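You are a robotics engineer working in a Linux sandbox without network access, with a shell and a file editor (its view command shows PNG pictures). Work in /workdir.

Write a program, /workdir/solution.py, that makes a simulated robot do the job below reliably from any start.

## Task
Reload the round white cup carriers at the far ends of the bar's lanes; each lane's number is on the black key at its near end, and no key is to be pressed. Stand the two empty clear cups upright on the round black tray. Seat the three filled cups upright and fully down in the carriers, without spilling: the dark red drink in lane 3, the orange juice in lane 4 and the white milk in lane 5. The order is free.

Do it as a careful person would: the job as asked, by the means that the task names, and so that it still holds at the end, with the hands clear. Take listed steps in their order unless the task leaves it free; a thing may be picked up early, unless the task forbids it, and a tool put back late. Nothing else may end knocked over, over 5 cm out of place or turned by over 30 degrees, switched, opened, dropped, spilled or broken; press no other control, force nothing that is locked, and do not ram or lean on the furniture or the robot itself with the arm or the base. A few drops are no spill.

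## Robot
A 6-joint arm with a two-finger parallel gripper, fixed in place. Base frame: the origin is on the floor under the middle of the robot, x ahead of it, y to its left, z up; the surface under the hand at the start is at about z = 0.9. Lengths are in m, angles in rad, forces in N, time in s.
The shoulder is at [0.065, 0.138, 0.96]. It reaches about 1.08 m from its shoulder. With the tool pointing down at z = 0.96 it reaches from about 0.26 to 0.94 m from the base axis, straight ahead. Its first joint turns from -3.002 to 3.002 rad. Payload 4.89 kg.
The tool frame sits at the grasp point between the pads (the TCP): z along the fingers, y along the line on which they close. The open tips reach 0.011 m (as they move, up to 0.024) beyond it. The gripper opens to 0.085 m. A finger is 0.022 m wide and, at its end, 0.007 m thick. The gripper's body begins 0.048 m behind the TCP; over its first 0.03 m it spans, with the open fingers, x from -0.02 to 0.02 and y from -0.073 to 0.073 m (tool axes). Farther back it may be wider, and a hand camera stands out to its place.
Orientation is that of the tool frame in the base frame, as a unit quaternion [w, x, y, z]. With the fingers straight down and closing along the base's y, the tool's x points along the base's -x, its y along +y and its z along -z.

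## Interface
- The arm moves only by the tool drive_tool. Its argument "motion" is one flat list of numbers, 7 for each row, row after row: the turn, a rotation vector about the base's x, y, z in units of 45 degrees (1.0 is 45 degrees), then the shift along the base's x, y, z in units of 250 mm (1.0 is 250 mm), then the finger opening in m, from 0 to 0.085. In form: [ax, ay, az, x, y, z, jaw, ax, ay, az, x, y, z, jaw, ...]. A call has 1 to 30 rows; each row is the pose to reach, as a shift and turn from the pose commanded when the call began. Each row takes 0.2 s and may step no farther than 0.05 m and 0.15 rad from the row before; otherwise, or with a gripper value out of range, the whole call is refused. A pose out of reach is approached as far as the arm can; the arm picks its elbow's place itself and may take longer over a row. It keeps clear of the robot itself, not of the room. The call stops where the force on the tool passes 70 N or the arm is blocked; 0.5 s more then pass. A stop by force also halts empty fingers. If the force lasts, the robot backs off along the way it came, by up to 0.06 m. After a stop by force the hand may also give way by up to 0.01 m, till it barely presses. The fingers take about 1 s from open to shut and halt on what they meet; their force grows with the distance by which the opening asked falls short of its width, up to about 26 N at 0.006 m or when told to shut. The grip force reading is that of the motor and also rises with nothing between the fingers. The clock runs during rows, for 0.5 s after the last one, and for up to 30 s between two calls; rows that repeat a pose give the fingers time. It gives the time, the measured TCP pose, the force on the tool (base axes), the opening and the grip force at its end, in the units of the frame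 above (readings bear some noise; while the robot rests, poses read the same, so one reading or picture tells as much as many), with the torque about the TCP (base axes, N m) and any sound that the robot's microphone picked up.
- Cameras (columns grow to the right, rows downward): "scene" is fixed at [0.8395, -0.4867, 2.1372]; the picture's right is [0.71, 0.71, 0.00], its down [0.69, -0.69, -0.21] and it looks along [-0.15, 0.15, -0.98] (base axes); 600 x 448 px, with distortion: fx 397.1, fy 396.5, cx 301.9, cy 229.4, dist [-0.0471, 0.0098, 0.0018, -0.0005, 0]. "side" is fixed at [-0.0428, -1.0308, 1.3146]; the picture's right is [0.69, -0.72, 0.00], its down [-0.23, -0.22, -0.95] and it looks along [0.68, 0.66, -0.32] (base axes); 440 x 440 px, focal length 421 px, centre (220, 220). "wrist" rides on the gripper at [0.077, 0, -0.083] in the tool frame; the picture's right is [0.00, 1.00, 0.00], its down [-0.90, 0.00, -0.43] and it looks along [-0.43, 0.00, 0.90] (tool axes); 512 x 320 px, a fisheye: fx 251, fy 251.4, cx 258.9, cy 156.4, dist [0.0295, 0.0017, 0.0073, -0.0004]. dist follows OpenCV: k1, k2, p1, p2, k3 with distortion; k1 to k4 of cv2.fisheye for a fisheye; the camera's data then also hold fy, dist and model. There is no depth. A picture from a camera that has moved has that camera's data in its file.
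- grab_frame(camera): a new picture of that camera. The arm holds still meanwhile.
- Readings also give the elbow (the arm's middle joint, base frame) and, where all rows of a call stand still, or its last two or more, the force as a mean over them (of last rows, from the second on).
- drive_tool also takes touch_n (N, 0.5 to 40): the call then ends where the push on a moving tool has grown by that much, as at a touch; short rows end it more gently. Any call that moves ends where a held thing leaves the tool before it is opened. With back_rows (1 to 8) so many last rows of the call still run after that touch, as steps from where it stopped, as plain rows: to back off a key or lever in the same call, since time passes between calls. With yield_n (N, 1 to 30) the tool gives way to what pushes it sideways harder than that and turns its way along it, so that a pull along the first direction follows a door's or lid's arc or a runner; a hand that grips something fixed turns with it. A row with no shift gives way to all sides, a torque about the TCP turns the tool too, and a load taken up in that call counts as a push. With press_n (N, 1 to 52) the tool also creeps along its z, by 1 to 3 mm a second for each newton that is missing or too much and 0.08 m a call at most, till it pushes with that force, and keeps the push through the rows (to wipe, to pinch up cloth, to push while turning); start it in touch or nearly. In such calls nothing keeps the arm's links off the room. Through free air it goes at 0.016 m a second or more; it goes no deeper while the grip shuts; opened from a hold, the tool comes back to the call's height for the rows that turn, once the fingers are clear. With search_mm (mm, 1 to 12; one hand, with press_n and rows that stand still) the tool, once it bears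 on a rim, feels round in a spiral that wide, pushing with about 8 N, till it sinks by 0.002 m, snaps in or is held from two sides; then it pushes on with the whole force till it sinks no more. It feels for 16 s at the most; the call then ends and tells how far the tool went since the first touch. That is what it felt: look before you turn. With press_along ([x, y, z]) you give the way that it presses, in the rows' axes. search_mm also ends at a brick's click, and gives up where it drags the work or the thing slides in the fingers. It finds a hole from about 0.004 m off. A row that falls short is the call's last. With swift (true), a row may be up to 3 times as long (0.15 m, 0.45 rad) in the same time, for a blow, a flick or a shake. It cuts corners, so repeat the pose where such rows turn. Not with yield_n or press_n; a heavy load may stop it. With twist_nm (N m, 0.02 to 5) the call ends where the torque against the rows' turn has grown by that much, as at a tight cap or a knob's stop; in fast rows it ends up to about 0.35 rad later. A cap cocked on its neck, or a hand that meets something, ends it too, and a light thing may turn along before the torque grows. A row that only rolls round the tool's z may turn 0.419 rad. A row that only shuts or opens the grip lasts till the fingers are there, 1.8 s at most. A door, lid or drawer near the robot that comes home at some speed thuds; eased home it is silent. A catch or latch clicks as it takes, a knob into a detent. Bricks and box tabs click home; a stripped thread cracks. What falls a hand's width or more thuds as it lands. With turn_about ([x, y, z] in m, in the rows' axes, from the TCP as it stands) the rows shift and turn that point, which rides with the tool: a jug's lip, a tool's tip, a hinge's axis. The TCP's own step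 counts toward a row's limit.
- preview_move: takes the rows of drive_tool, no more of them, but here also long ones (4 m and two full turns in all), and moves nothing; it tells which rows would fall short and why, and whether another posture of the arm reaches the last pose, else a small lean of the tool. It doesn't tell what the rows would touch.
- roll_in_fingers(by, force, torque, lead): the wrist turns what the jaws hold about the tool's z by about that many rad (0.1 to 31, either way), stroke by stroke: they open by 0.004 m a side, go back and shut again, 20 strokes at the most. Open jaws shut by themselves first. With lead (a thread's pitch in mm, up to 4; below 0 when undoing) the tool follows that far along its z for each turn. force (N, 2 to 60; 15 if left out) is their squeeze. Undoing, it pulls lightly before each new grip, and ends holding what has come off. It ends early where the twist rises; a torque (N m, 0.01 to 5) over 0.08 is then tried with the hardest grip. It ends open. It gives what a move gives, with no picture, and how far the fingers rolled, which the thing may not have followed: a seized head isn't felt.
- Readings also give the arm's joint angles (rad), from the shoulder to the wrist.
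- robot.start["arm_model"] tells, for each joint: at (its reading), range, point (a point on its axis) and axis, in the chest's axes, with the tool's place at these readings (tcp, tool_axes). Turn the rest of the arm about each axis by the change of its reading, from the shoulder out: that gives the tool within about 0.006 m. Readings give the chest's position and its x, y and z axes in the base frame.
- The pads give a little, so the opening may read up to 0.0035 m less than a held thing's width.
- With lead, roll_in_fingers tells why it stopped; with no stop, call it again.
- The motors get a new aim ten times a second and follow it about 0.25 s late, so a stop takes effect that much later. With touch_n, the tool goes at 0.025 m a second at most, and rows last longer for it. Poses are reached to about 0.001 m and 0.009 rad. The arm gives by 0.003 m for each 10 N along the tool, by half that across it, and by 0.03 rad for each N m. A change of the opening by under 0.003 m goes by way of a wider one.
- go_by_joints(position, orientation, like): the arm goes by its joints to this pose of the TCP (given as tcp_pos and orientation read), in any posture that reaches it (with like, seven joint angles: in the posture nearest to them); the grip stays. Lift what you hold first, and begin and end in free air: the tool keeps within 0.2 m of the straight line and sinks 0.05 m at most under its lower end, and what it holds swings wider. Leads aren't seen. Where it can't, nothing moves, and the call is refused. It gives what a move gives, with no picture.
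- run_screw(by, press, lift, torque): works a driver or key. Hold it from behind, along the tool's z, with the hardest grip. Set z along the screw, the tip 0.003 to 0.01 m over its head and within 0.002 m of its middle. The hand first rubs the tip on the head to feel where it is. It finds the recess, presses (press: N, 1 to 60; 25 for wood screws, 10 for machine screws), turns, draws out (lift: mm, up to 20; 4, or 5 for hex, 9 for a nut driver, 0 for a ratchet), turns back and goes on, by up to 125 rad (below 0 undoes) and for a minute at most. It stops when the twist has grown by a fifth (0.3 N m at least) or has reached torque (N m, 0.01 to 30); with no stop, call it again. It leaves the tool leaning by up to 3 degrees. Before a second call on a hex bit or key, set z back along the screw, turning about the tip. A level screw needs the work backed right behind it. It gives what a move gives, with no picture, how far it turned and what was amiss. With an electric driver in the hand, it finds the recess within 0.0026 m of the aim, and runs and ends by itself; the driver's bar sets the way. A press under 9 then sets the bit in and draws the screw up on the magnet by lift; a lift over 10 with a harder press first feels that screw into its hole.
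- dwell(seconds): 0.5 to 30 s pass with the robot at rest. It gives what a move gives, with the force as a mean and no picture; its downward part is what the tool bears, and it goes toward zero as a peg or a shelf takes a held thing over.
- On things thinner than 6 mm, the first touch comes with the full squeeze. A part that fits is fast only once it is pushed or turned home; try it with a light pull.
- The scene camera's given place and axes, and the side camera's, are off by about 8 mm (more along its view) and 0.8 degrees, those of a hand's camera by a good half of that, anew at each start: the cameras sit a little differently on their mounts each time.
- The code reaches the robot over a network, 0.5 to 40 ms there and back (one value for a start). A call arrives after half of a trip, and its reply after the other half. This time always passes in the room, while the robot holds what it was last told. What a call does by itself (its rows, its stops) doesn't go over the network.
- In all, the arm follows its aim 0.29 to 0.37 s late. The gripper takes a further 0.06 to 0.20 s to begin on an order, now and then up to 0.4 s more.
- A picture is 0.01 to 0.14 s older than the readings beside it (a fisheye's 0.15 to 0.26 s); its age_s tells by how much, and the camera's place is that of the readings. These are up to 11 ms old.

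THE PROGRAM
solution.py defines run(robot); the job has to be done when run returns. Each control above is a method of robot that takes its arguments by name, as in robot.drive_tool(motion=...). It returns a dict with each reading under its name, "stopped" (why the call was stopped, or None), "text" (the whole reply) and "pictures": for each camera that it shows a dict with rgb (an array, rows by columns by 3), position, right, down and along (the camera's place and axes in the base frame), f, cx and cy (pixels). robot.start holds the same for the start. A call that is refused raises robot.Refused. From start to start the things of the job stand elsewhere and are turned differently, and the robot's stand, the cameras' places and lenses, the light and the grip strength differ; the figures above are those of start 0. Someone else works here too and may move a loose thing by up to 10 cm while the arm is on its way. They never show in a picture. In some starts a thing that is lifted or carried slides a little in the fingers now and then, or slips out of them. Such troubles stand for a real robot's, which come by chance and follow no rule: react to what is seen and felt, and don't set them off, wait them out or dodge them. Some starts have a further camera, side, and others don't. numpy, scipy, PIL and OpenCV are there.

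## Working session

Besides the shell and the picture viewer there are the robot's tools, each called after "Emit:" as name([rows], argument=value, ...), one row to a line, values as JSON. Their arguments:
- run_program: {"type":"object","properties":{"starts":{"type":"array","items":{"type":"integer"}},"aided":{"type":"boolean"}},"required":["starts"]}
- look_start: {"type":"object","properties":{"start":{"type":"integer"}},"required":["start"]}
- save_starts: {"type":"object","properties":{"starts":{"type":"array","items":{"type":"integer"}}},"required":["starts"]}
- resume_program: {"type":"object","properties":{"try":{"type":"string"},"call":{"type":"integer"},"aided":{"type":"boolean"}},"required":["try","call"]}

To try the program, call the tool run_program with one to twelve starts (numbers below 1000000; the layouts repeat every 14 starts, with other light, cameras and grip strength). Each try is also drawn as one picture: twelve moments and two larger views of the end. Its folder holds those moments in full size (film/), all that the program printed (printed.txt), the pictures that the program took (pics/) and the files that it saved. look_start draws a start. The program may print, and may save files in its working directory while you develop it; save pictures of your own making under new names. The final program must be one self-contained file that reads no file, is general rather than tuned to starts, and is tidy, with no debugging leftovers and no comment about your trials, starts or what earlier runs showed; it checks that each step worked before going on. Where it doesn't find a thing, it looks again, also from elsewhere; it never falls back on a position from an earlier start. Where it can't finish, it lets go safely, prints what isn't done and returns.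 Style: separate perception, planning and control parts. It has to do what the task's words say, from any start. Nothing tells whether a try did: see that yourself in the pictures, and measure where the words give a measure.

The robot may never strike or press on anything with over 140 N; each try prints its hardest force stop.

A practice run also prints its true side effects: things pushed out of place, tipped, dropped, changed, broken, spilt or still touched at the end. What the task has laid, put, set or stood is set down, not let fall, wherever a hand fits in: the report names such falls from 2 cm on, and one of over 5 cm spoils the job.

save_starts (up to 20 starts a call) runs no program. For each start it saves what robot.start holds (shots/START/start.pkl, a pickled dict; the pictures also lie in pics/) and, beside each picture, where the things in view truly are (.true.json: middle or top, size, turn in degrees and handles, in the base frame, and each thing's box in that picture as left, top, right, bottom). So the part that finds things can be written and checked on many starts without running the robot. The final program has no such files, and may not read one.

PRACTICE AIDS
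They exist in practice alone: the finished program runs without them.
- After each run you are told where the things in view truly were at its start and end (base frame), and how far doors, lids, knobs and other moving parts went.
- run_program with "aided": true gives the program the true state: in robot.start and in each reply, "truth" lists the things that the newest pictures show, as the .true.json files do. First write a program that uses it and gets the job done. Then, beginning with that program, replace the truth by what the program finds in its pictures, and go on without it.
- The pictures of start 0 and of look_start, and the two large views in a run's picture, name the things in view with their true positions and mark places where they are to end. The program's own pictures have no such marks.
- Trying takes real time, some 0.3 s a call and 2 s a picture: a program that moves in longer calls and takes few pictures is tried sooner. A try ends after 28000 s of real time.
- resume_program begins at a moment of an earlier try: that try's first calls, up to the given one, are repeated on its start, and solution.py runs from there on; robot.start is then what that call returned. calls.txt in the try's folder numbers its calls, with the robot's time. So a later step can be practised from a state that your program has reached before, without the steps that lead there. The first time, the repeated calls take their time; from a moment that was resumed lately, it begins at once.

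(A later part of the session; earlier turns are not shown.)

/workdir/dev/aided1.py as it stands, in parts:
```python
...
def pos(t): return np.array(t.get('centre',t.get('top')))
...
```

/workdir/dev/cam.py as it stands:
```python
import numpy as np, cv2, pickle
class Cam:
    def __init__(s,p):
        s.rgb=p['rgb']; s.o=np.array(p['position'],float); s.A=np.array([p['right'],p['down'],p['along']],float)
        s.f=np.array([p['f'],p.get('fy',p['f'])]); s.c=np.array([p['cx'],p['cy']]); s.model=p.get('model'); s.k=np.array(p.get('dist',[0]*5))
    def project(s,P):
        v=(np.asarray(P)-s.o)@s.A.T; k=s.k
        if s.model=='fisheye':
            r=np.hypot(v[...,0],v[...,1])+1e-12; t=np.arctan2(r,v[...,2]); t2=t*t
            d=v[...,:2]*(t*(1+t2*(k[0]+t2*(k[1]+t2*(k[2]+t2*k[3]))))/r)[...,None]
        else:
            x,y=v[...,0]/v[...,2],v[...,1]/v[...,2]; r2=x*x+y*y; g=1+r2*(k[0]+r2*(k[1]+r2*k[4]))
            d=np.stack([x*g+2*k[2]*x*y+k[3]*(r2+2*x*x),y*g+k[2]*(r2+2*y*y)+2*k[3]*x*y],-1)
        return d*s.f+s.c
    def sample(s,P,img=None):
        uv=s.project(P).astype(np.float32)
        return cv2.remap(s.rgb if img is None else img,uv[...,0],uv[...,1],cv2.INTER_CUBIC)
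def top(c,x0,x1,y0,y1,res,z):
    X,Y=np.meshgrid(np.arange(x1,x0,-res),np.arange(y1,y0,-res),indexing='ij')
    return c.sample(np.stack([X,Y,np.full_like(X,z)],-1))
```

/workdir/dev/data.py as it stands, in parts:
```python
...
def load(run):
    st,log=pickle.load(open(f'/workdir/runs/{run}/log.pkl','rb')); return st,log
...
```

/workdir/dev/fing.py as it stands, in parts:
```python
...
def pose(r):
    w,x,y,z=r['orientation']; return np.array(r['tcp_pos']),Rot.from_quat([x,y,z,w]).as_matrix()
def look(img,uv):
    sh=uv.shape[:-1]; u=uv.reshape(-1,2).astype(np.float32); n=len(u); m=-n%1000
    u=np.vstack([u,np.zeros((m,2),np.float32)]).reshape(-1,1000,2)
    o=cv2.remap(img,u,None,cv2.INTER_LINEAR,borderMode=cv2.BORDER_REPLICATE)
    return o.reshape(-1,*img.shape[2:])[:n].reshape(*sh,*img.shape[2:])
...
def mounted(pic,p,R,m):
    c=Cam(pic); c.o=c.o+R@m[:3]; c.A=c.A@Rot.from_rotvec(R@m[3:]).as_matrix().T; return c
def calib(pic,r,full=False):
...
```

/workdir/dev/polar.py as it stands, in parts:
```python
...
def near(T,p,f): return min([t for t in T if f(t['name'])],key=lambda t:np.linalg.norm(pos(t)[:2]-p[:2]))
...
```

View /workdir/view/a.png

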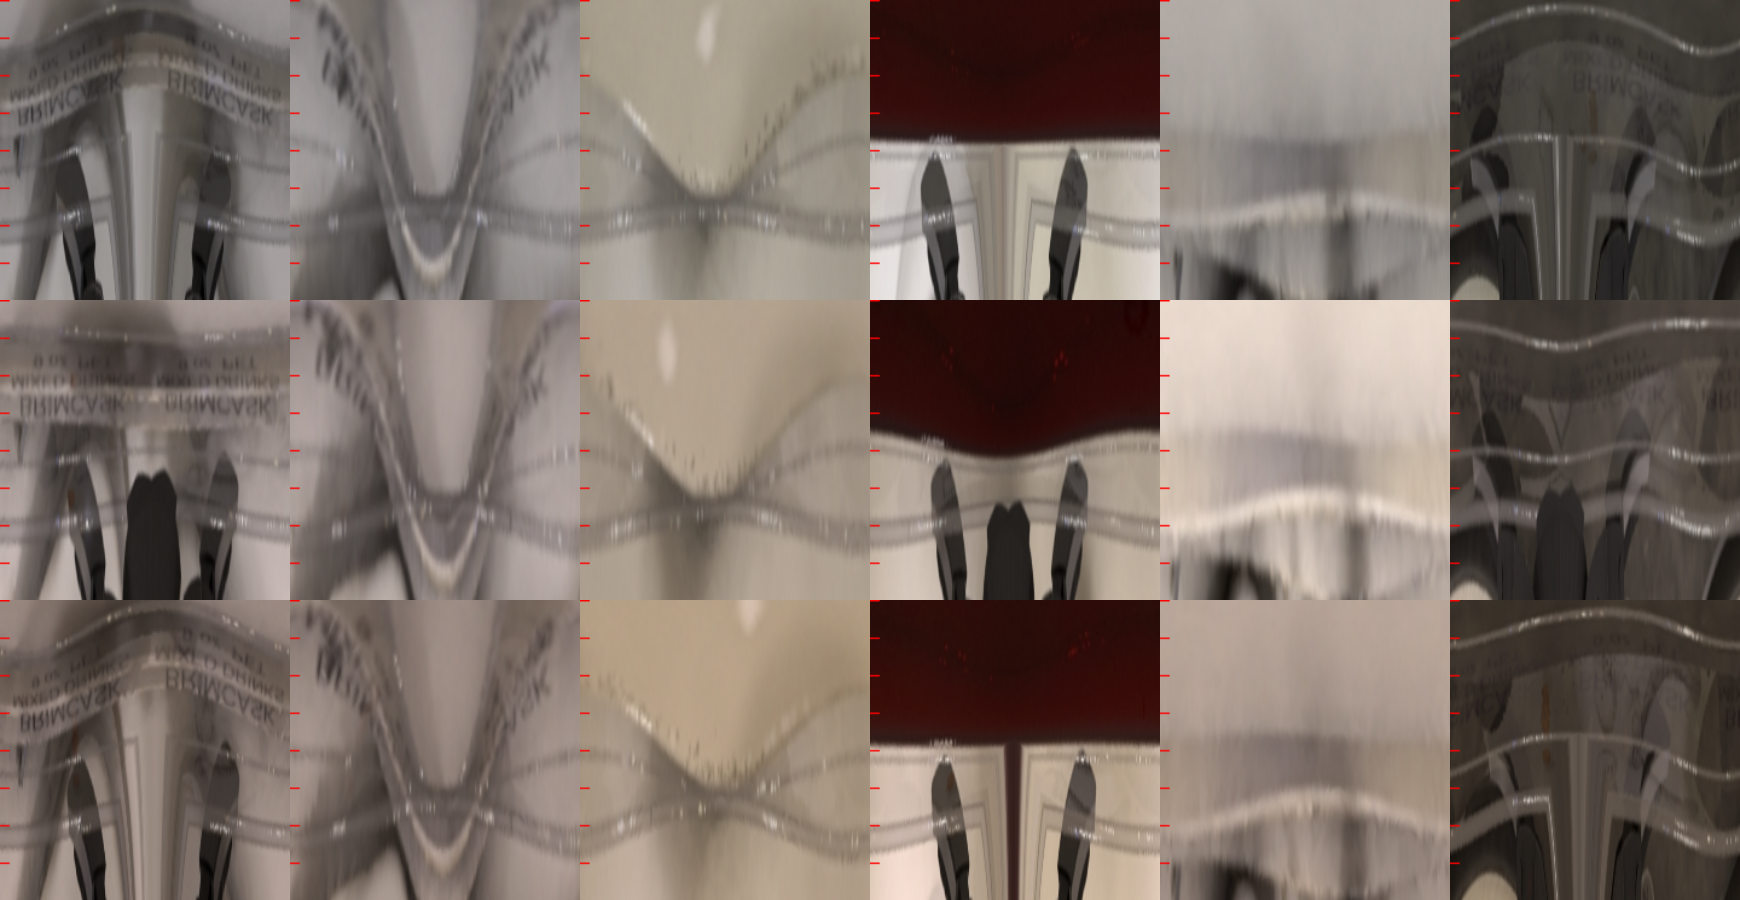

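```bash
cd /workdir/dev && cat > core.py <<'E'
import itertools, numpy as np, cv2
from fing import look, pose, mounted, calib
from cam import Cam
UP=np.array([0,0,1.])
def shade(c,sigma):
    if not hasattr(c,'cache'): c.cache={}
    k=round(max(sigma,.5)*4)/4
    if k not in c.cache: c.cache[k]=np.log(cv2.GaussianBlur(c.rgb.mean(2).astype(np.float32),(0,0),k)+12)
    return c.cache[k]
def spokes(axes,n):
    e1=np.cross(axes,[.31,.95,.017]); e1/=np.linalg.norm(e1,axis=-1,keepdims=True); e2=np.cross(axes,e1); a=np.arange(n)*2*np.pi/n
    return e1[...,None,:]*np.cos(a)[:,None]+e2[...,None,:]*np.sin(a)[:,None]
def ring(c,ctr,ax,r,w,kind,n=90):
    px=np.linalg.norm(ctr.reshape(-1,3).mean(0)-c.o)/c.f[0]; s=spokes(ax,n); r=np.asarray(r)[...,None,None]
    u=c.project(ctr[...,None,:]+r*s); t=np.roll(u,1,-2)-np.roll(u,-1,-2); nn=t[...,::-1]*[1,-1]; nn/=np.linalg.norm(nn,axis=-1,keepdims=True)+1e-9
    nn*=np.sign(((u-u.mean(-2,keepdims=True))*nn).sum((-1,-2)))[...,None,None]
    g=shade(c,.3*w/px); d=max(.85*w/px,1.9)
    a,b=look(g,u-d*nn),look(g,u+d*nn)
    if kind=='edge': v=np.abs(a-b)
    else:
        m=look(g,u); v=m-np.maximum(a,b)
        if kind=='line': v=np.maximum(v,np.minimum(a,b)-m)
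    H,W=g.shape; v=np.where((u[...,0]>2)&(u[...,0]<W-3)&(u[...,1]>2)&(u[...,1]<H-3),v,0).clip(0)
    return (v/(v+(.06 if kind!='edge' else 1.))).mean(-1)
def maximise(f,x,span,step,fine=4):
    x=np.array(x,float); step=np.array(step,float); axes=[np.arange(-int(s/h),int(s/h)+1)*h for s,h in zip(span,step)]
    X=x+np.array(list(itertools.product(*axes))); v=np.concatenate([f(X[i:i+2000]) for i in range(0,len(X),2000)]); x=X[v.argmax()]
    G=np.array(list(itertools.product((-1,0,1),repeat=len(x))))
    for _ in range(fine):
        step=step/2
        for _ in range(4):
            X=x+G*step; v=f(X); k=v.argmax(); x=X[k]
            if not G[k].any(): break
    return x,v.max()
E
cat > ba.py <<'E'
from core import *; from data import *; from polar import near,iscup
from scipy.optimize import least_squares
np.set_printoptions(precision=2,suppress=True,linewidth=150)
runs=['003_start3','003_start7','003_start9','005_start1','005_start4','005_start5','005_start8','005_start10','005_start11']
obs=[]; M0={}
for k,run in enumerate(runs):
    st,log=load(run); D={(t,c):(d,r) for t,c,d,r in log}
    m=calib(D['mid','wrist'][0]['pictures']['wrist'],D['mid','wrist'][1]); M0[run]=m
    for tag,cam,d,r in log:
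        if cam!='wrist': continue
        p,R=pose(r); pic=d['pictures']['wrist']; c=mounted(pic,p,R,m); kind=tag.split('_')[0]
        if kind in('far','hover','close','in','after'):
            t=near(d['truth'],p,iscup)
            if t['tilt']: continue
            ctr=pos(t)+UP*.04; rr,w,kd,cl=.0372,.0028,'line',0
        elif tag.startswith('seat'): ctr=pos(near(d['truth'],p,lambda n:'seat' in n)); ctr[2]=.909; rr,w,kd,cl=.037,.002,'bright',1
        else: continue
        ray=(ctr-c.o)/np.linalg.norm(ctr-c.o); B=np.array([[1,0,0],[0,1,0],ray])
        x,v=maximise(lambda X:ring(c,ctr+X@B,UP,rr,w,kd),[0,0,0],[.004,.004,.009],[.001,.001,.003])
        obs.append((k,tag,cl,pic,p,R,ctr,c.project(ctr+x@B+rr*spokes(UP,8)),v,x@B))
pickle.dump((runs,M0,obs),open('obs.pkl','wb'))
for o in obs[:32]: print(o[0],o[1],round(o[8],2),o[9]*1e3,end=' | ')
sp=spokes(UP,8)
def res(x):
    return np.concatenate([(mounted(pic,p,R,x[4+6*k:10+6*k]).project(ctr+UP*x[2*cl]+x[2*cl+1]*sp)-uv).ravel() for k,tag,cl,pic,p,R,ctr,uv,v,_ in obs])
f=least_squares(res,np.r_[0,.037,0,.037,np.concatenate([M0[r] for r in runs])],loss='soft_l1',x_scale=.002,max_nfev=15)
print('\nshape',f.x[:4]*1e3,'rms',np.sqrt(np.mean(f.fun**2)),np.median(np.abs(f.fun)))
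M={}
for k,run in enumerate(runs): M[run]=m=f.x[4+6*k:10+6*k]; print(run,m[:3]*1e3,np.degrees(m[3:]),'fingers',M0[run][:3]*1e3,np.degrees(M0[run][3:]))
pickle.dump(M,open('mounts.pkl','wb'))
E
time python3 ba.py
```

```text
0 far_e5 0.24 [ 2.31 -0.21  3.84] | 0 hover_e5 0.34 [-2.2  -0.29  8.68] | 0 close_e5 0.39 [ 2.96 -1.01  0.36] | 0 in_e5 0.35 [ 2.   -0.69 -7.12] | 0 after_e5 0.81 [0.14 0.72 6.93] | 0 far_e4 0.23 [-0.51 -3.22  1.33] | 0 hover_e4 0.27 [ 0.11 -2.73  1.04] | 0 close_e4 0.32 [ 5.83 -1.64 -5.62] | 0 in_e4 0.32 [-0.26 -4.    0.75] | 0 after_e4 0.79 [-0.73  1.17  7.48] | 0 seatfar5 0.51 [-3.06 -0.74  9.06] | 0 seat5 0.52 [-0.38 -0.2   5.47] | 0 seatfar4 0.46 [-2.9  -1.5   6.97] | 0 seat4 0.56 [-0.45 -0.46  5.1 ] | 0 seatfar3 0.54 [-2.21 -2.05  7.16] | 0 seat3 0.54 [-0.56 -0.69  4.37] | 0 far_f3 0.31 [-0.86  0.06  6.1 ] | 0 hover_f3 0.36 [ 0.5  -0.25  4.33] | 0 close_f3 0.39 [ 1.26 -0.53  2.91] | 0 in_f3 0.42 [ 4.44 -1.35 -1.29] | 0 after_f3 0.32 [ 3.4   4.   -3.38] | 0 far_f5 0.3 [ 0.1  -0.43  6.02] | 0 hover_f5 0.37 [ 1.31 -0.96  3.48] | 0 close_f5 0.42 [ 2.74 -1.3   1.45] | 0 in_f5 0.37 [ 2.31  0.28 -6.74] | 0 after_f5 0.28 [ 5.65  0.49 -3.65] | 0 far_f4 0.32 [ 2.08 -1.54  2.84] | 0 hover_f4 0.39 [ 2.27 -1.63  2.43] | 0 close_f4 0.43 [ 3.54 -2.08 -0.18] | 0 in_f4 0.35 [ 1.2  -0.46  4.31] | 0 after_f4 0.28 [ 5.37  0.65 -6.07] | 1 far_e5 0.24 [1.39 0.35 5.99] | 
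shape [ 2.4  37.77 -7.8  39.78] rms 2.455039896287023 0.7168223642923408
003_start3 [ 1.99 -3.76 -4.06] [-0.09 -0.42 -0.26] fingers [ 0.57 -2.63  0.26] [ 0.01  0.03 -0.15]
003_start7 [ 1.22 -0.28 -6.17] [-0.37  0.01 -0.47] fingers [ 1.37  0.81 -0.44] [ 0.    0.02 -0.17]
003_start9 [ 0.85 -2.63  4.77] [-0.17 -0.55 -0.1 ] fingers [ 0.63 -1.19  6.34] [ 0.01  0.03 -0.01]
005_start1 [ 0.56 -1.07  5.18] [ 0.01 -0.13 -0.22] fingers [ 0.73 -0.5   7.41] [ 0.    0.03 -0.02]
005_start4 [ 8.35 -5.62  4.62] [-0.87 -0.13 -0.47] fingers [ 7.55 -2.17  8.36] [-0.01  0.02  0.18]
005_start5 [-4.35  2.74  1.58] [-0.06 -0.4  -0.52] fingers [-5.22  3.56  5.3 ] [ 0.    0.03 -0.17]
005_start8 [  5.7    1.28 -12.31] [ 0.13 -0.46 -0.54] fingers [ 4.91  1.72 -8.78] [ 0.    0.02 -0.31]
005_start10 [ 2.62  1.23 -9.82] [ 0.07 -0.58 -0.31] fingers [ 0.9   1.15 -5.49] [ 0.01  0.02 -0.39]
005_start11 [ 2.85 -3.81  6.51] [ 0.   -0.51 -0.71] fingers [ 2.84 -2.42  8.56] [ 0.05  0.01 -0.67]
real	0m9.538s
user	0m9.297s
sys	0m1.169s
```

```bash
cd /workdir; ls; ls dev runs view | head -150; wc -l dev/*.py
```

```text
dev
pics
runs
shots
solution.py
start0
view
dev:
aided1.py
ba.py
cam.py
core.py
data.py
fing.py
head1.py
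kin.py
mkexp.py
mounts.pkl
obs.pkl
polar.py
sheet.py

runs:
002_start0
003_start3
003_start7
003_start9
004_start3
004_start7
005_start1
005_start10
005_start11
005_start4
005_start5
005_start8
006_start4
006_start8
007_start4
008_start4
009_start4

view:
a.png
b.png
m0.png
m1.png
m2.png
sides.png
wrists.png
z9.png
  118 dev/aided1.py
   30 dev/ba.py
   20 dev/cam.py
   34 dev/core.py
    7 dev/data.py
   40 dev/fing.py
   51 dev/head1.py
   40 dev/kin.py
   19 dev/mkexp.py
   19 dev/polar.py
   13 dev/sheet.py
  391 total
```

```bash
cd /workdir/dev; cat kin.py; echo ------; cat aided1.py; echo ------; cat cam.py; echo -----; cat data.py
```

```text
import numpy as np, pickle
from scipy.spatial.transform import Rotation as Rot
class Arm:
    def __init__(s,start):
        m=start['arm_model']; s.at=np.array(m['at']); s.rng=np.array(m['range'])
        o=np.array(start['chest position']); A=np.array(start['chest axes']).T
        s.pt=np.array(m['point'])@A.T+o; s.ax=np.array(m['axis'])@A.T
        s.tcp=A@np.array(m['tcp'])+o; s.R=A@np.array(m['tool_axes']).T
        s.act=[i for i in range(7) if np.linalg.norm(s.ax[i])>.5]
    def fk(s,q):
        R=np.eye(3); t=np.zeros(3); P=[];X=[]
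        for i in s.act:
            a=s.ax[i]/np.linalg.norm(s.ax[i])
            P.append(R@s.pt[i]+t); X.append(R@a)
            r=Rot.from_rotvec(a*(q[i]-s.at[i])).as_matrix()
            t=R@(s.pt[i]-r@s.pt[i])+t; R=R@r
        return R@s.tcp+t,R@s.R,np.array(P),np.array(X)
    def ik(s,p,R,q):
        q=np.array(q,float)
        for it in range(80):
            pp,RR,P,X=s.fk(q)
            e=np.r_[p-pp,0.3*Rot.from_matrix(R@RR.T).as_rotvec()]
            if np.linalg.norm(e)<1e-5: break
            J=np.vstack([np.cross(X,pp-P).T,0.3*X.T])
            d=J.T@np.linalg.solve(J@J.T+1e-4*np.eye(6),e)
            q[s.act]+=d*min(1,0.4/np.abs(d).max())
        return q,np.linalg.norm(e)
def tool(az,tilt):
    z=np.array([np.sin(tilt)*np.cos(az),np.sin(tilt)*np.sin(az),-np.cos(tilt)])
    y=np.array([np.sin(az),-np.cos(az),0]); return np.c_[np.cross(y,z),y,z]
if __name__=='__main__':
    np.set_printoptions(precision=3,suppress=True,linewidth=160)
    st=pickle.load(open('shots/0/start.pkl','rb')); a=Arm(st)
    print(a.fk(np.zeros(7)))
    for p in [(0.995,0.476,0.96),(0.995,0.476,1.0),(1.012,-0.25,0.96),(0.46,-0.226,0.97)]:
        p=np.array(p); r=np.hypot(p[0]-.06,p[1]); b=np.arctan2(p[1],p[0]-.06)
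        for t in (35,45,50,55):
            for psi in (-20,0,10,20):
                q,e=a.ik(p,tool(b+np.radians(psi),np.radians(t)),[b-.13,.9,0,1,2.5,1.57,3.0])
                print(p,t,psi,q,round(e,4),a.fk(q)[2][3][2].round(3))
------
import numpy as np, pickle
from scipy.spatial.transform import Rotation as Rot
np.set_printoptions(precision=4,suppress=True,linewidth=160)
UP=np.array([0,0,1.]); rad=np.radians; AX=np.array([.06,0.])
def tool(az,tilt):
    z=np.array([np.sin(tilt)*np.cos(az),np.sin(tilt)*np.sin(az),-np.cos(tilt)])
    y=np.array([np.sin(az),-np.cos(az),0]); return np.c_[np.cross(y,z),y,z]
def bearing(p): return np.arctan2(p[1],p[0]-.06)
def head(az): return np.array([np.cos(az),np.sin(az),0])
class H:
    def __init__(s,r): s.r=r; s.up(r.start); s.jaw=.085; s.log=[]; s.pose=None; s.truth={}
    def up(s,d):
        s.d=d; s.p=np.array(d['tcp_pos']); w,x,y,z=d['orientation']; s.R=Rot.from_quat([x,y,z,w]).as_matrix()
        if d['stopped'] and 'as much as was asked' not in d['stopped']: print('   STOP',d['time'],d['stopped'],d['tcp_pos'],d['gripper_width'],d['grip_force'])
        extra=[l for l in d['text'].split('\n') if 'leant' in l or 'hear' in l]
        if extra: print('   TEXT',extra)
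        return d
    def show(s,tag):
        d=s.d; print(tag,d['time'],d['tcp_pos'],d['force'],d['gripper_width'],d['grip_force'])
    def send(s,poses,hold=2,**k):
        rows=[np.r_[Rot.from_matrix(R@s.R.T).as_rotvec()/(np.pi/4),(p-s.p)/.25,s.jaw] for p,R in poses]
        rows+=rows[-1:]*hold
        return s.up(s.r.drive_tool(motion=[float(v) for v in np.ravel(rows)],**k))
    def go(s,p,az,tilt,step=.04,arc=False,**k):
        p=np.array(p,float); a0=np.arctan2(s.R[0,1],-s.R[1,1]); t0=np.arccos(np.clip(-s.R[2,2],-1,1)); p0=s.p.copy()
        def at(f):
            q=p0+f*(p-p0)
            if arc:
                b=bearing(p0)+f*(bearing(p)-bearing(p0)); r=(1-f)*np.linalg.norm(p0[:2]-AX)+f*np.linalg.norm(p[:2]-AX)
                q[:2]=AX+r*head(b)[:2]
            return q,tool(a0+f*(az-a0),t0+f*(tilt-t0))
        L=sum(np.linalg.norm(at(f+.1)[0]-at(f)[0]) for f in np.arange(0,1,.1)); A=np.hypot(az-a0,tilt-t0)
        n=max(1,L/step,A/.11); legs=int(np.ceil(n/24))
        for i in range(legs):
            m=int(np.ceil(n/legs)); v=np.convolve(np.ones(m),np.ones(3)); fs=np.cumsum(v)/v.sum()
            d=s.send([at((i+f)/legs) for f in fs],**k)
            if d['stopped']: return d
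        return d
    def grip(s,j):
        s.jaw=j; return s.send([(s.p,s.R)],hold=2)
    def pic(s,tag,cam='wrist'):
        d=s.r.grab_frame(camera=cam); s.log.append((tag,cam,d,s.d)); return d['truth']
def pos(t): return np.array(t.get('centre',t.get('top')))
def iscup(t): return t['name'] in('plastic cup','cup of red drink')
def near(T,p,f=iscup):
    c=[t for t in T if f(t)]
    return min(c,key=lambda t:np.linalg.norm(pos(t)[:2]-p[:2])) if c else None
def run(robot):
    h=H(robot)
    try: job(robot,h)
    finally: pickle.dump((robot.start,h.log),open('log.pkl','wb'))
def job(robot,h):
    T=robot.start['truth']
    def at(n): return [pos(t) for t in T if t['name']==n]
    seats={i:at(n+' lane cup seat')[0] for i,n in ((3,'third'),(4,'fourth'),(5,'fifth'))}
    tray=at('round tray')[0]
    q=h.d['joint angles']; roll=2.8-q[6]; n=int(np.ceil(roll/.38))
    h.up(robot.drive_tool(motion=[float(v) for i in list(range(1,n+1))+[n,n] for v in (0,0,-roll*min(i,n)/n/(np.pi/4),0,0,0,.085)]))
    keys={i:seats[4]+[-.66,y,.011] for i,y in ((5,-.355),(4,-.065),(3,.219))}
    p=np.r_[keys[3][:2]+[.15,.25],1.2]; h.go(p,bearing(p)+rad(5),rad(10),arc=True); h.pic('survey','scene'); h.pic('survey')
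    for i in (3,4,5):
        k=keys[i]; az=bearing(k)+rad(5); p=k+head(az)*(0 if np.linalg.norm(k[:2]-AX)>.29 else .04)+UP*.055
        h.go(p+UP*.1,az,0,arc=True); h.pic(f'keyfar{i}'); h.go(p,az,0); h.pic(f'key{i}'); h.go(p+UP*.1,az,0)
    p=np.r_[seats[5][:2]-[.35,0],1.2]; h.go(p,bearing(p)+rad(10),rad(42),arc=True); h.pic('mid')
    def hover(c,az,tilt,back=.10): return c-tool(az,tilt)[:,2]*back
    def transit(p,az,tilt):
        if h.p[2]<1.055:
            r=np.linalg.norm(h.p[:2]-AX); a0=np.arctan2(h.R[0,1],-h.R[1,1]); t0=np.arccos(-h.R[2,2])
            h.go(np.r_[(h.p-head(a0)*max(0,r-.98))[:2],1.065],a0,t0,step=.02)
        r=np.linalg.norm(p[:2]-AX); q=np.r_[(p-head(az)*max(0,r-.98))[:2],max(1.065,p[2])]
        d=h.go(q,az,tilt,arc=True)
        if d['stopped']: return d
        return h.go(p,az,tilt,step=.02)
    def inhand(tag):
        t=near(h.pic(tag),h.p); o=pos(t)-h.p; a0=np.arctan2(h.R[0,1],-h.R[1,1])
        v=np.round(np.array([o@head(a0),o@head(a0+np.pi/2),o[2]])*1e3,1); odd=np.abs(v-[3,0,-17.5]).max()>2.5 or t['tilt']>1
        print('  ',tag,h.d['time'],v,'tilt',t['tilt'],'w',h.d['gripper_width'],h.d['grip_force'],'z',t['foot_top_z'],file=None if odd else open('more.txt','a')); return t
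    def transfer(c,dest,tilt,name):
        for attempt in range(3):
            for it in range(4):
                az=bearing(c)+rad(12); g=np.r_[(c-.003*head(az))[:2],c[2]+.017]
                if it==0: transit(hover(g,az,tilt,.16),az,tilt); t=near(h.pic('far_'+name),c)
                transit(hover(g,az,tilt),az,tilt) if it else h.go(hover(g,az,tilt),az,tilt)
                c2=pos(near(h.pic('hover_'+name),c))
                if np.linalg.norm(c2-c)>.002: print('  moved at hover',c,c2,pos(t)); c=c2; continue
                h.go(hover(g,az,tilt,.05),az,tilt,step=.015); c2=pos(near(h.pic('close_'+name),c))
                if np.linalg.norm(c2-c)>.002: print('  moved at close',c,c2); c=c2; h.go(hover(g,az,tilt),az,tilt); continue
                break
            h.go(g,az,tilt,step=.012); inhand('in_'+name); h.grip(.067)
            d=h.go(g+UP*.03,az,tilt,step=.01); t=inhand('lift_'+name)
            if h.d['grip_force']>2:
                to=dest(); a2=bearing(to)+rad(12)
                d=transit(np.r_[(to-.003*head(a2))[:2],to[2]+.058+.04],a2,tilt); t=inhand('over_'+name)
                if h.d['grip_force']>2: break
            print('  LOST',t); h.grip(.085); c=pos(t)
            if t['tilt']>10: return
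            h.go(h.p-h.R[:,2]*.08,np.arctan2(h.R[0,1],-h.R[1,1]),tilt)
        else: return
        to=dest(); h.go(h.p+np.r_[(to-pos(t))[:2],0],a2,tilt,step=.01)
        h.go(np.r_[h.p[:2],to[2]+.03],a2,tilt,step=.005,touch_n=3,hold=0); h.up(robot.dwell(seconds=.5)); inhand('down_'+name)
        h.grip(.085); h.go(hover(h.p,a2,tilt),a2,tilt,step=.015); t=near(h.pic('after_'+name),to); print(name,np.round((pos(t)-to)*1e3),t['tilt'])
    def spot(sg):
        def f():
            t=near(h.pic('tray','scene'),tray,lambda t:t['name']=='round tray'); p=pos(t) if t else tray
            if np.linalg.norm(p-tray)>.002: print('  tray moved',tray,p)
            b=bearing(p)+rad(12); return np.r_[(p+sg*.072*head(b+np.pi/2)+.02*head(b))[:2],.907]
        return f
    transfer(seats[5]+UP*.041,spot(-1),rad(42),'e5'); transfer(seats[4]+UP*.041,spot(1),rad(42),'e4')
    for i in (5,4,3):
        c=seats[i]; az=bearing(c)+rad(12); tilt=rad(48)
        transit(np.r_[(c-.1*head(az))[:2],1.07],az,tilt); h.pic(f'seatfar{i}')
        h.go(np.r_[(c-.04*head(az))[:2],1.0],az,tilt); h.pic(f'seat{i}')
    T=h.pic('all','scene'); cups=[t for t in T if iscup(t) and abs(pos(t)[2]-.941)<.002]
    red=[t for t in cups if 'red' in t['name']]; rest=sorted([t for t in cups if t not in red],key=lambda t:pos(t)[1])
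    todo=[(pos(t),l) for t,l in zip(red+rest,(3,4,5))]
    for c,l in sorted(todo,key=lambda x:np.linalg.norm(x[0][:2]-AX)):
        transfer(c,lambda:seats[l],rad(50 if l==3 else 42),f'f{l}')
    p=np.array([.5,.4,1.2]); transit(p,bearing(p)+.2,rad(30)); h.pic('end','scene')
------
import numpy as np, cv2, pickle
class Cam:
    def __init__(s,p):
        s.rgb=p['rgb']; s.o=np.array(p['position'],float); s.A=np.array([p['right'],p['down'],p['along']],float)
        s.f=np.array([p['f'],p.get('fy',p['f'])]); s.c=np.array([p['cx'],p['cy']]); s.model=p.get('model'); s.k=np.array(p.get('dist',[0]*5))
    def project(s,P):
        v=(np.asarray(P)-s.o)@s.A.T; k=s.k
        if s.model=='fisheye':
            r=np.hypot(v[...,0],v[...,1])+1e-12; t=np.arctan2(r,v[...,2]); t2=t*t
            d=v[...,:2]*(t*(1+t2*(k[0]+t2*(k[1]+t2*(k[2]+t2*k[3]))))/r)[...,None]
        else:
            x,y=v[...,0]/v[...,2],v[...,1]/v[...,2]; r2=x*x+y*y; g=1+r2*(k[0]+r2*(k[1]+r2*k[4]))
            d=np.stack([x*g+2*k[2]*x*y+k[3]*(r2+2*x*x),y*g+k[2]*(r2+2*y*y)+2*k[3]*x*y],-1)
        return d*s.f+s.c
    def sample(s,P,img=None):
        uv=s.project(P).astype(np.float32)
        return cv2.remap(s.rgb if img is None else img,uv[...,0],uv[...,1],cv2.INTER_CUBIC)
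def top(c,x0,x1,y0,y1,res,z):
    X,Y=np.meshgrid(np.arange(x1,x0,-res),np.arange(y1,y0,-res),indexing='ij')
    return c.sample(np.stack([X,Y,np.full_like(X,z)],-1))
-----
import pickle,glob,numpy as np
def load(run):
    st,log=pickle.load(open(f'/workdir/runs/{run}/log.pkl','rb')); return st,log
def get(run,tag,cam='wrist'):
    for t,c,d,r in load(run)[1]:
        if t==tag and c==cam: return d['pictures'][cam],d.get('truth'),r
def pos(t): return np.array(t.get('centre',t.get('top')))
```

```bash
cd /workdir/dev; cat fing.py; echo ------; cat core.py; echo ------; cat polar.py; echo -----; cat ba.py; echo ----; cat sheet.py
```

```text
import numpy as np, cv2
from scipy.spatial.transform import Rotation as Rot
from scipy.optimize import least_squares
from cam import Cam
def pose(r):
    w,x,y,z=r['orientation']; return np.array(r['tcp_pos']),Rot.from_quat([x,y,z,w]).as_matrix()
def look(img,uv):
    sh=uv.shape[:-1]; u=uv.reshape(-1,2).astype(np.float32); n=len(u); m=-n%1000
    u=np.vstack([u,np.zeros((m,2),np.float32)]).reshape(-1,1000,2)
    o=cv2.remap(img,u,None,cv2.INTER_LINEAR,borderMode=cv2.BORDER_REPLICATE)
    return o.reshape(-1,*img.shape[2:])[:n].reshape(*sh,*img.shape[2:])
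def edges(w,zt=.0115,hx=.011):
    P=[];N=[]
    for s in (-1,1):
        for y in np.linspace(.0015,.006,6): P.append([hx,s*(w+y),zt]); N.append([.7,0,.7])
        for x in np.linspace(-.007,.009,10): P.append([x,s*w,zt]); N.append([0,-s,0])
        for z in np.linspace(-.018,.007,12): P.append([-hx,s*w,z]); N.append([0,-s,0])
    return np.array(P),np.array(N)
def mounted(pic,p,R,m):
    c=Cam(pic); c.o=c.o+R@m[:3]; c.A=c.A@Rot.from_rotvec(R@m[3:]).as_matrix().T; return c
def calib(pic,r,full=False):
    p,R=pose(r); P,N=edges(r['gripper_width']/2); c=Cam(pic); W=p+P@R.T
    g=cv2.GaussianBlur(pic['rgb'].mean(2).astype(np.float32),(0,0),.8); lg=np.log(g+20)
    u=c.project(W); T=np.array([[0,1,0]]*6+[[1,0,0]]*10+[[0,0,1]]*12,float); T=np.vstack([T,T])
    t=c.project(W+1e-3*T@R.T)-u; n=t[:,::-1]*[1,-1]; n/=np.linalg.norm(n,axis=1)[:,None]; n*=np.sign(((c.project(W+1e-3*N@R.T)-u)*n).sum(1))[:,None]
    ax=np.arange(-.018,.0181,.001); S=np.stack(np.meshgrid(ax,ax,ax[::2]),-1).reshape(-1,3)
    U=c.project(W[None]-(S@c.A)[:,None]); sc=np.clip(look(lg,U+2*n)-look(lg,U-2*n),0,1).mean(1)
    m=np.r_[R.T@(S[sc.argmax()]@c.A),0,0,0]; o=np.arange(-4,4.01,.25)
    for it in range(3):
        U=mounted(pic,p,R,m).project(W); pr=look(g,U[:,None]+o[:,None]*n[:,None]); d=np.gradient(pr,axis=1).clip(0)**3
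        off=(d*o).sum(1)/(d.sum(1)+1e-9); tgt=U+off[:,None]*n
        f=least_squares(lambda m:np.r_[((mounted(pic,p,R,m).project(W)-tgt)*n).sum(1)/.5,m[3:]/np.array([.001,.001,.006])],m,loss='soft_l1',x_scale=[.001]*3+[.01]*3); m=f.x
    return (m,sc.max(),np.sqrt(np.mean(f.fun[:-3]**2))*.5) if full else m
if __name__=='__main__':
    from data import *
    np.set_printoptions(precision=2,suppress=True,linewidth=150)
    for run in ('003_start3','003_start9','005_start1','005_start4','005_start5','005_start8'):
        st,log=load(run); out=[calib(st['pictures']['wrist'],st,1)]
        out+=[calib(d['pictures']['wrist'],r,1) for t,c,d,r in log if t in('mid','seatfar3')]
        for m,s,e in out: print(run,m[:3]*1e3,np.degrees(m[3:]),round(s,2),round(e,2))
------
import itertools, numpy as np, cv2
from fing import look, pose, mounted, calib
from cam import Cam
UP=np.array([0,0,1.])
def shade(c,sigma):
    if not hasattr(c,'cache'): c.cache={}
    k=round(max(sigma,.5)*4)/4
    if k not in c.cache: c.cache[k]=np.log(cv2.GaussianBlur(c.rgb.mean(2).astype(np.float32),(0,0),k)+12)
    return c.cache[k]
def spokes(axes,n):
    e1=np.cross(axes,[.31,.95,.017]); e1/=np.linalg.norm(e1,axis=-1,keepdims=True); e2=np.cross(axes,e1); a=np.arange(n)*2*np.pi/n
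    return e1[...,None,:]*np.cos(a)[:,None]+e2[...,None,:]*np.sin(a)[:,None]
def ring(c,ctr,ax,r,w,kind,n=90):
    px=np.linalg.norm(ctr.reshape(-1,3).mean(0)-c.o)/c.f[0]; s=spokes(ax,n); r=np.asarray(r)[...,None,None]
    u=c.project(ctr[...,None,:]+r*s); t=np.roll(u,1,-2)-np.roll(u,-1,-2); nn=t[...,::-1]*[1,-1]; nn/=np.linalg.norm(nn,axis=-1,keepdims=True)+1e-9
    nn*=np.sign(((u-u.mean(-2,keepdims=True))*nn).sum((-1,-2)))[...,None,None]
    g=shade(c,.3*w/px); d=max(.85*w/px,1.9)
    a,b=look(g,u-d*nn),look(g,u+d*nn)
    if kind=='edge': v=np.abs(a-b)
    else:
        m=look(g,u); v=m-np.maximum(a,b)
        if kind=='line': v=np.maximum(v,np.minimum(a,b)-m)
    H,W=g.shape; v=np.where((u[...,0]>2)&(u[...,0]<W-3)&(u[...,1]>2)&(u[...,1]<H-3),v,0).clip(0)
    return (v/(v+(.06 if kind!='edge' else 1.))).mean(-1)
def maximise(f,x,span,step,fine=4):
    x=np.array(x,float); step=np.array(step,float); axes=[np.arange(-int(s/h),int(s/h)+1)*h for s,h in zip(span,step)]
    X=x+np.array(list(itertools.product(*axes))); v=np.concatenate([f(X[i:i+2000]) for i in range(0,len(X),2000)]); x=X[v.argmax()]
    G=np.array(list(itertools.product((-1,0,1),repeat=len(x))))
    for _ in range(fine):
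        step=step/2
        for _ in range(4):
            X=x+G*step; v=f(X); k=v.argmax(); x=X[k]
            if not G[k].any(): break
    return x,v.max()
------
from fing import *; from data import *
def unwrap(c,ctr,z,r0,r1,n=240,dr=.0002):
    a=np.linspace(0,2*np.pi,n,endpoint=False); r=np.arange(r0,r1,dr)
    P=np.stack([ctr[0]+r[:,None]*np.cos(a),ctr[1]+r[:,None]*np.sin(a),np.full((len(r),n),z)],-1)
    return look(c.rgb,c.project(P))
def near(T,p,f): return min([t for t in T if f(t['name'])],key=lambda t:np.linalg.norm(pos(t)[:2]-p[:2]))
iscup=lambda n:n in('plastic cup','cup of red drink')
if __name__=='__main__':
    rows=[]
    for run in ('005_start1','005_start10','005_start11'):
        st,log=load(run); D={(t,c):(d,r) for t,c,d,r in log}
        m=calib(D['mid','wrist'][0]['pictures']['wrist'],D['mid','wrist'][1]); ims=[]
        for tag in ('in_e5','hover_e5','hover_f5','in_f3','seat3','over_e4'):
            d,r=D[tag,'wrist']; p,R=pose(r); c=mounted(d['pictures']['wrist'],p,R,m)
            if 'seat' in tag: ctr=pos(near(d['truth'],p,lambda n:'seat' in n or 'carrier' in n)); z=.909
            else: ctr=pos(near(d['truth'],p,iscup)); z=ctr[2]+.040
            im=unwrap(c,ctr,z,.01,.05)[:,:,::-1].copy(); im[::25,:8]=(0,0,255); ims.append(cv2.resize(im,(290,300)))
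        rows.append(np.hstack(ims))
    cv2.imwrite('../view/a.png',np.vstack(rows))
-----
from core import *; from data import *; from polar import near,iscup
from scipy.optimize import least_squares
np.set_printoptions(precision=2,suppress=True,linewidth=150)
runs=['003_start3','003_start7','003_start9','005_start1','005_start4','005_start5','005_start8','005_start10','005_start11']
obs=[]; M0={}
for k,run in enumerate(runs):
    st,log=load(run); D={(t,c):(d,r) for t,c,d,r in log}
    m=calib(D['mid','wrist'][0]['pictures']['wrist'],D['mid','wrist'][1]); M0[run]=m
    for tag,cam,d,r in log:
        if cam!='wrist': continue
        p,R=pose(r); pic=d['pictures']['wrist']; c=mounted(pic,p,R,m); kind=tag.split('_')[0]
        if kind in('far','hover','close','in','after'):
            t=near(d['truth'],p,iscup)
            if t['tilt']: continue
            ctr=pos(t)+UP*.04; rr,w,kd,cl=.0372,.0028,'line',0
        elif tag.startswith('seat'): ctr=pos(near(d['truth'],p,lambda n:'seat' in n)); ctr[2]=.909; rr,w,kd,cl=.037,.002,'bright',1
        else: continue
        ray=(ctr-c.o)/np.linalg.norm(ctr-c.o); B=np.array([[1,0,0],[0,1,0],ray])
        x,v=maximise(lambda X:ring(c,ctr+X@B,UP,rr,w,kd),[0,0,0],[.004,.004,.009],[.001,.001,.003])
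        obs.append((k,tag,cl,pic,p,R,ctr,c.project(ctr+x@B+rr*spokes(UP,8)),v,x@B))
pickle.dump((runs,M0,obs),open('obs.pkl','wb'))
for o in obs[:32]: print(o[0],o[1],round(o[8],2),o[9]*1e3,end=' | ')
sp=spokes(UP,8)
def res(x):
    return np.concatenate([(mounted(pic,p,R,x[4+6*k:10+6*k]).project(ctr+UP*x[2*cl]+x[2*cl+1]*sp)-uv).ravel() for k,tag,cl,pic,p,R,ctr,uv,v,_ in obs])
f=least_squares(res,np.r_[0,.037,0,.037,np.concatenate([M0[r] for r in runs])],loss='soft_l1',x_scale=.002,max_nfev=15)
print('\nshape',f.x[:4]*1e3,'rms',np.sqrt(np.mean(f.fun**2)),np.median(np.abs(f.fun)))
M={}
for k,run in enumerate(runs): M[run]=m=f.x[4+6*k:10+6*k]; print(run,m[:3]*1e3,np.degrees(m[3:]),'fingers',M0[run][:3]*1e3,np.degrees(M0[run][3:]))
pickle.dump(M,open('mounts.pkl','wb'))
----
import sys,glob,cv2,numpy as np,os
def sheet(files,out,cols=3,scale=1.0):
    ims=[]
    for f in files:
        im=cv2.imread(f) if isinstance(f,str) else f
        im=cv2.resize(im,(int(512*scale),int(320*scale)),interpolation=cv2.INTER_CUBIC)
        if isinstance(f,str): cv2.putText(im,'/'.join(f.split('/')[1::2])[:-4],(5,15),0,0.45,(0,160,0),1)
        ims.append(im)
    while len(ims)%cols: ims.append(np.zeros_like(ims[0]))
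    cv2.imwrite(out,np.vstack([np.hstack(ims[i:i+cols]) for i in range(0,len(ims),cols)]))
if __name__=='__main__':
    d=sys.argv[1]; fs=sorted(glob.glob(d+'/pics/*wrist.png'))
    a,b=int(sys.argv[2]),int(sys.argv[3]); sheet(fs[a:b],'view/sheet.png' if len(sys.argv)<7 else sys.argv[6],int(sys.argv[4]),float(sys.argv[5]))
```

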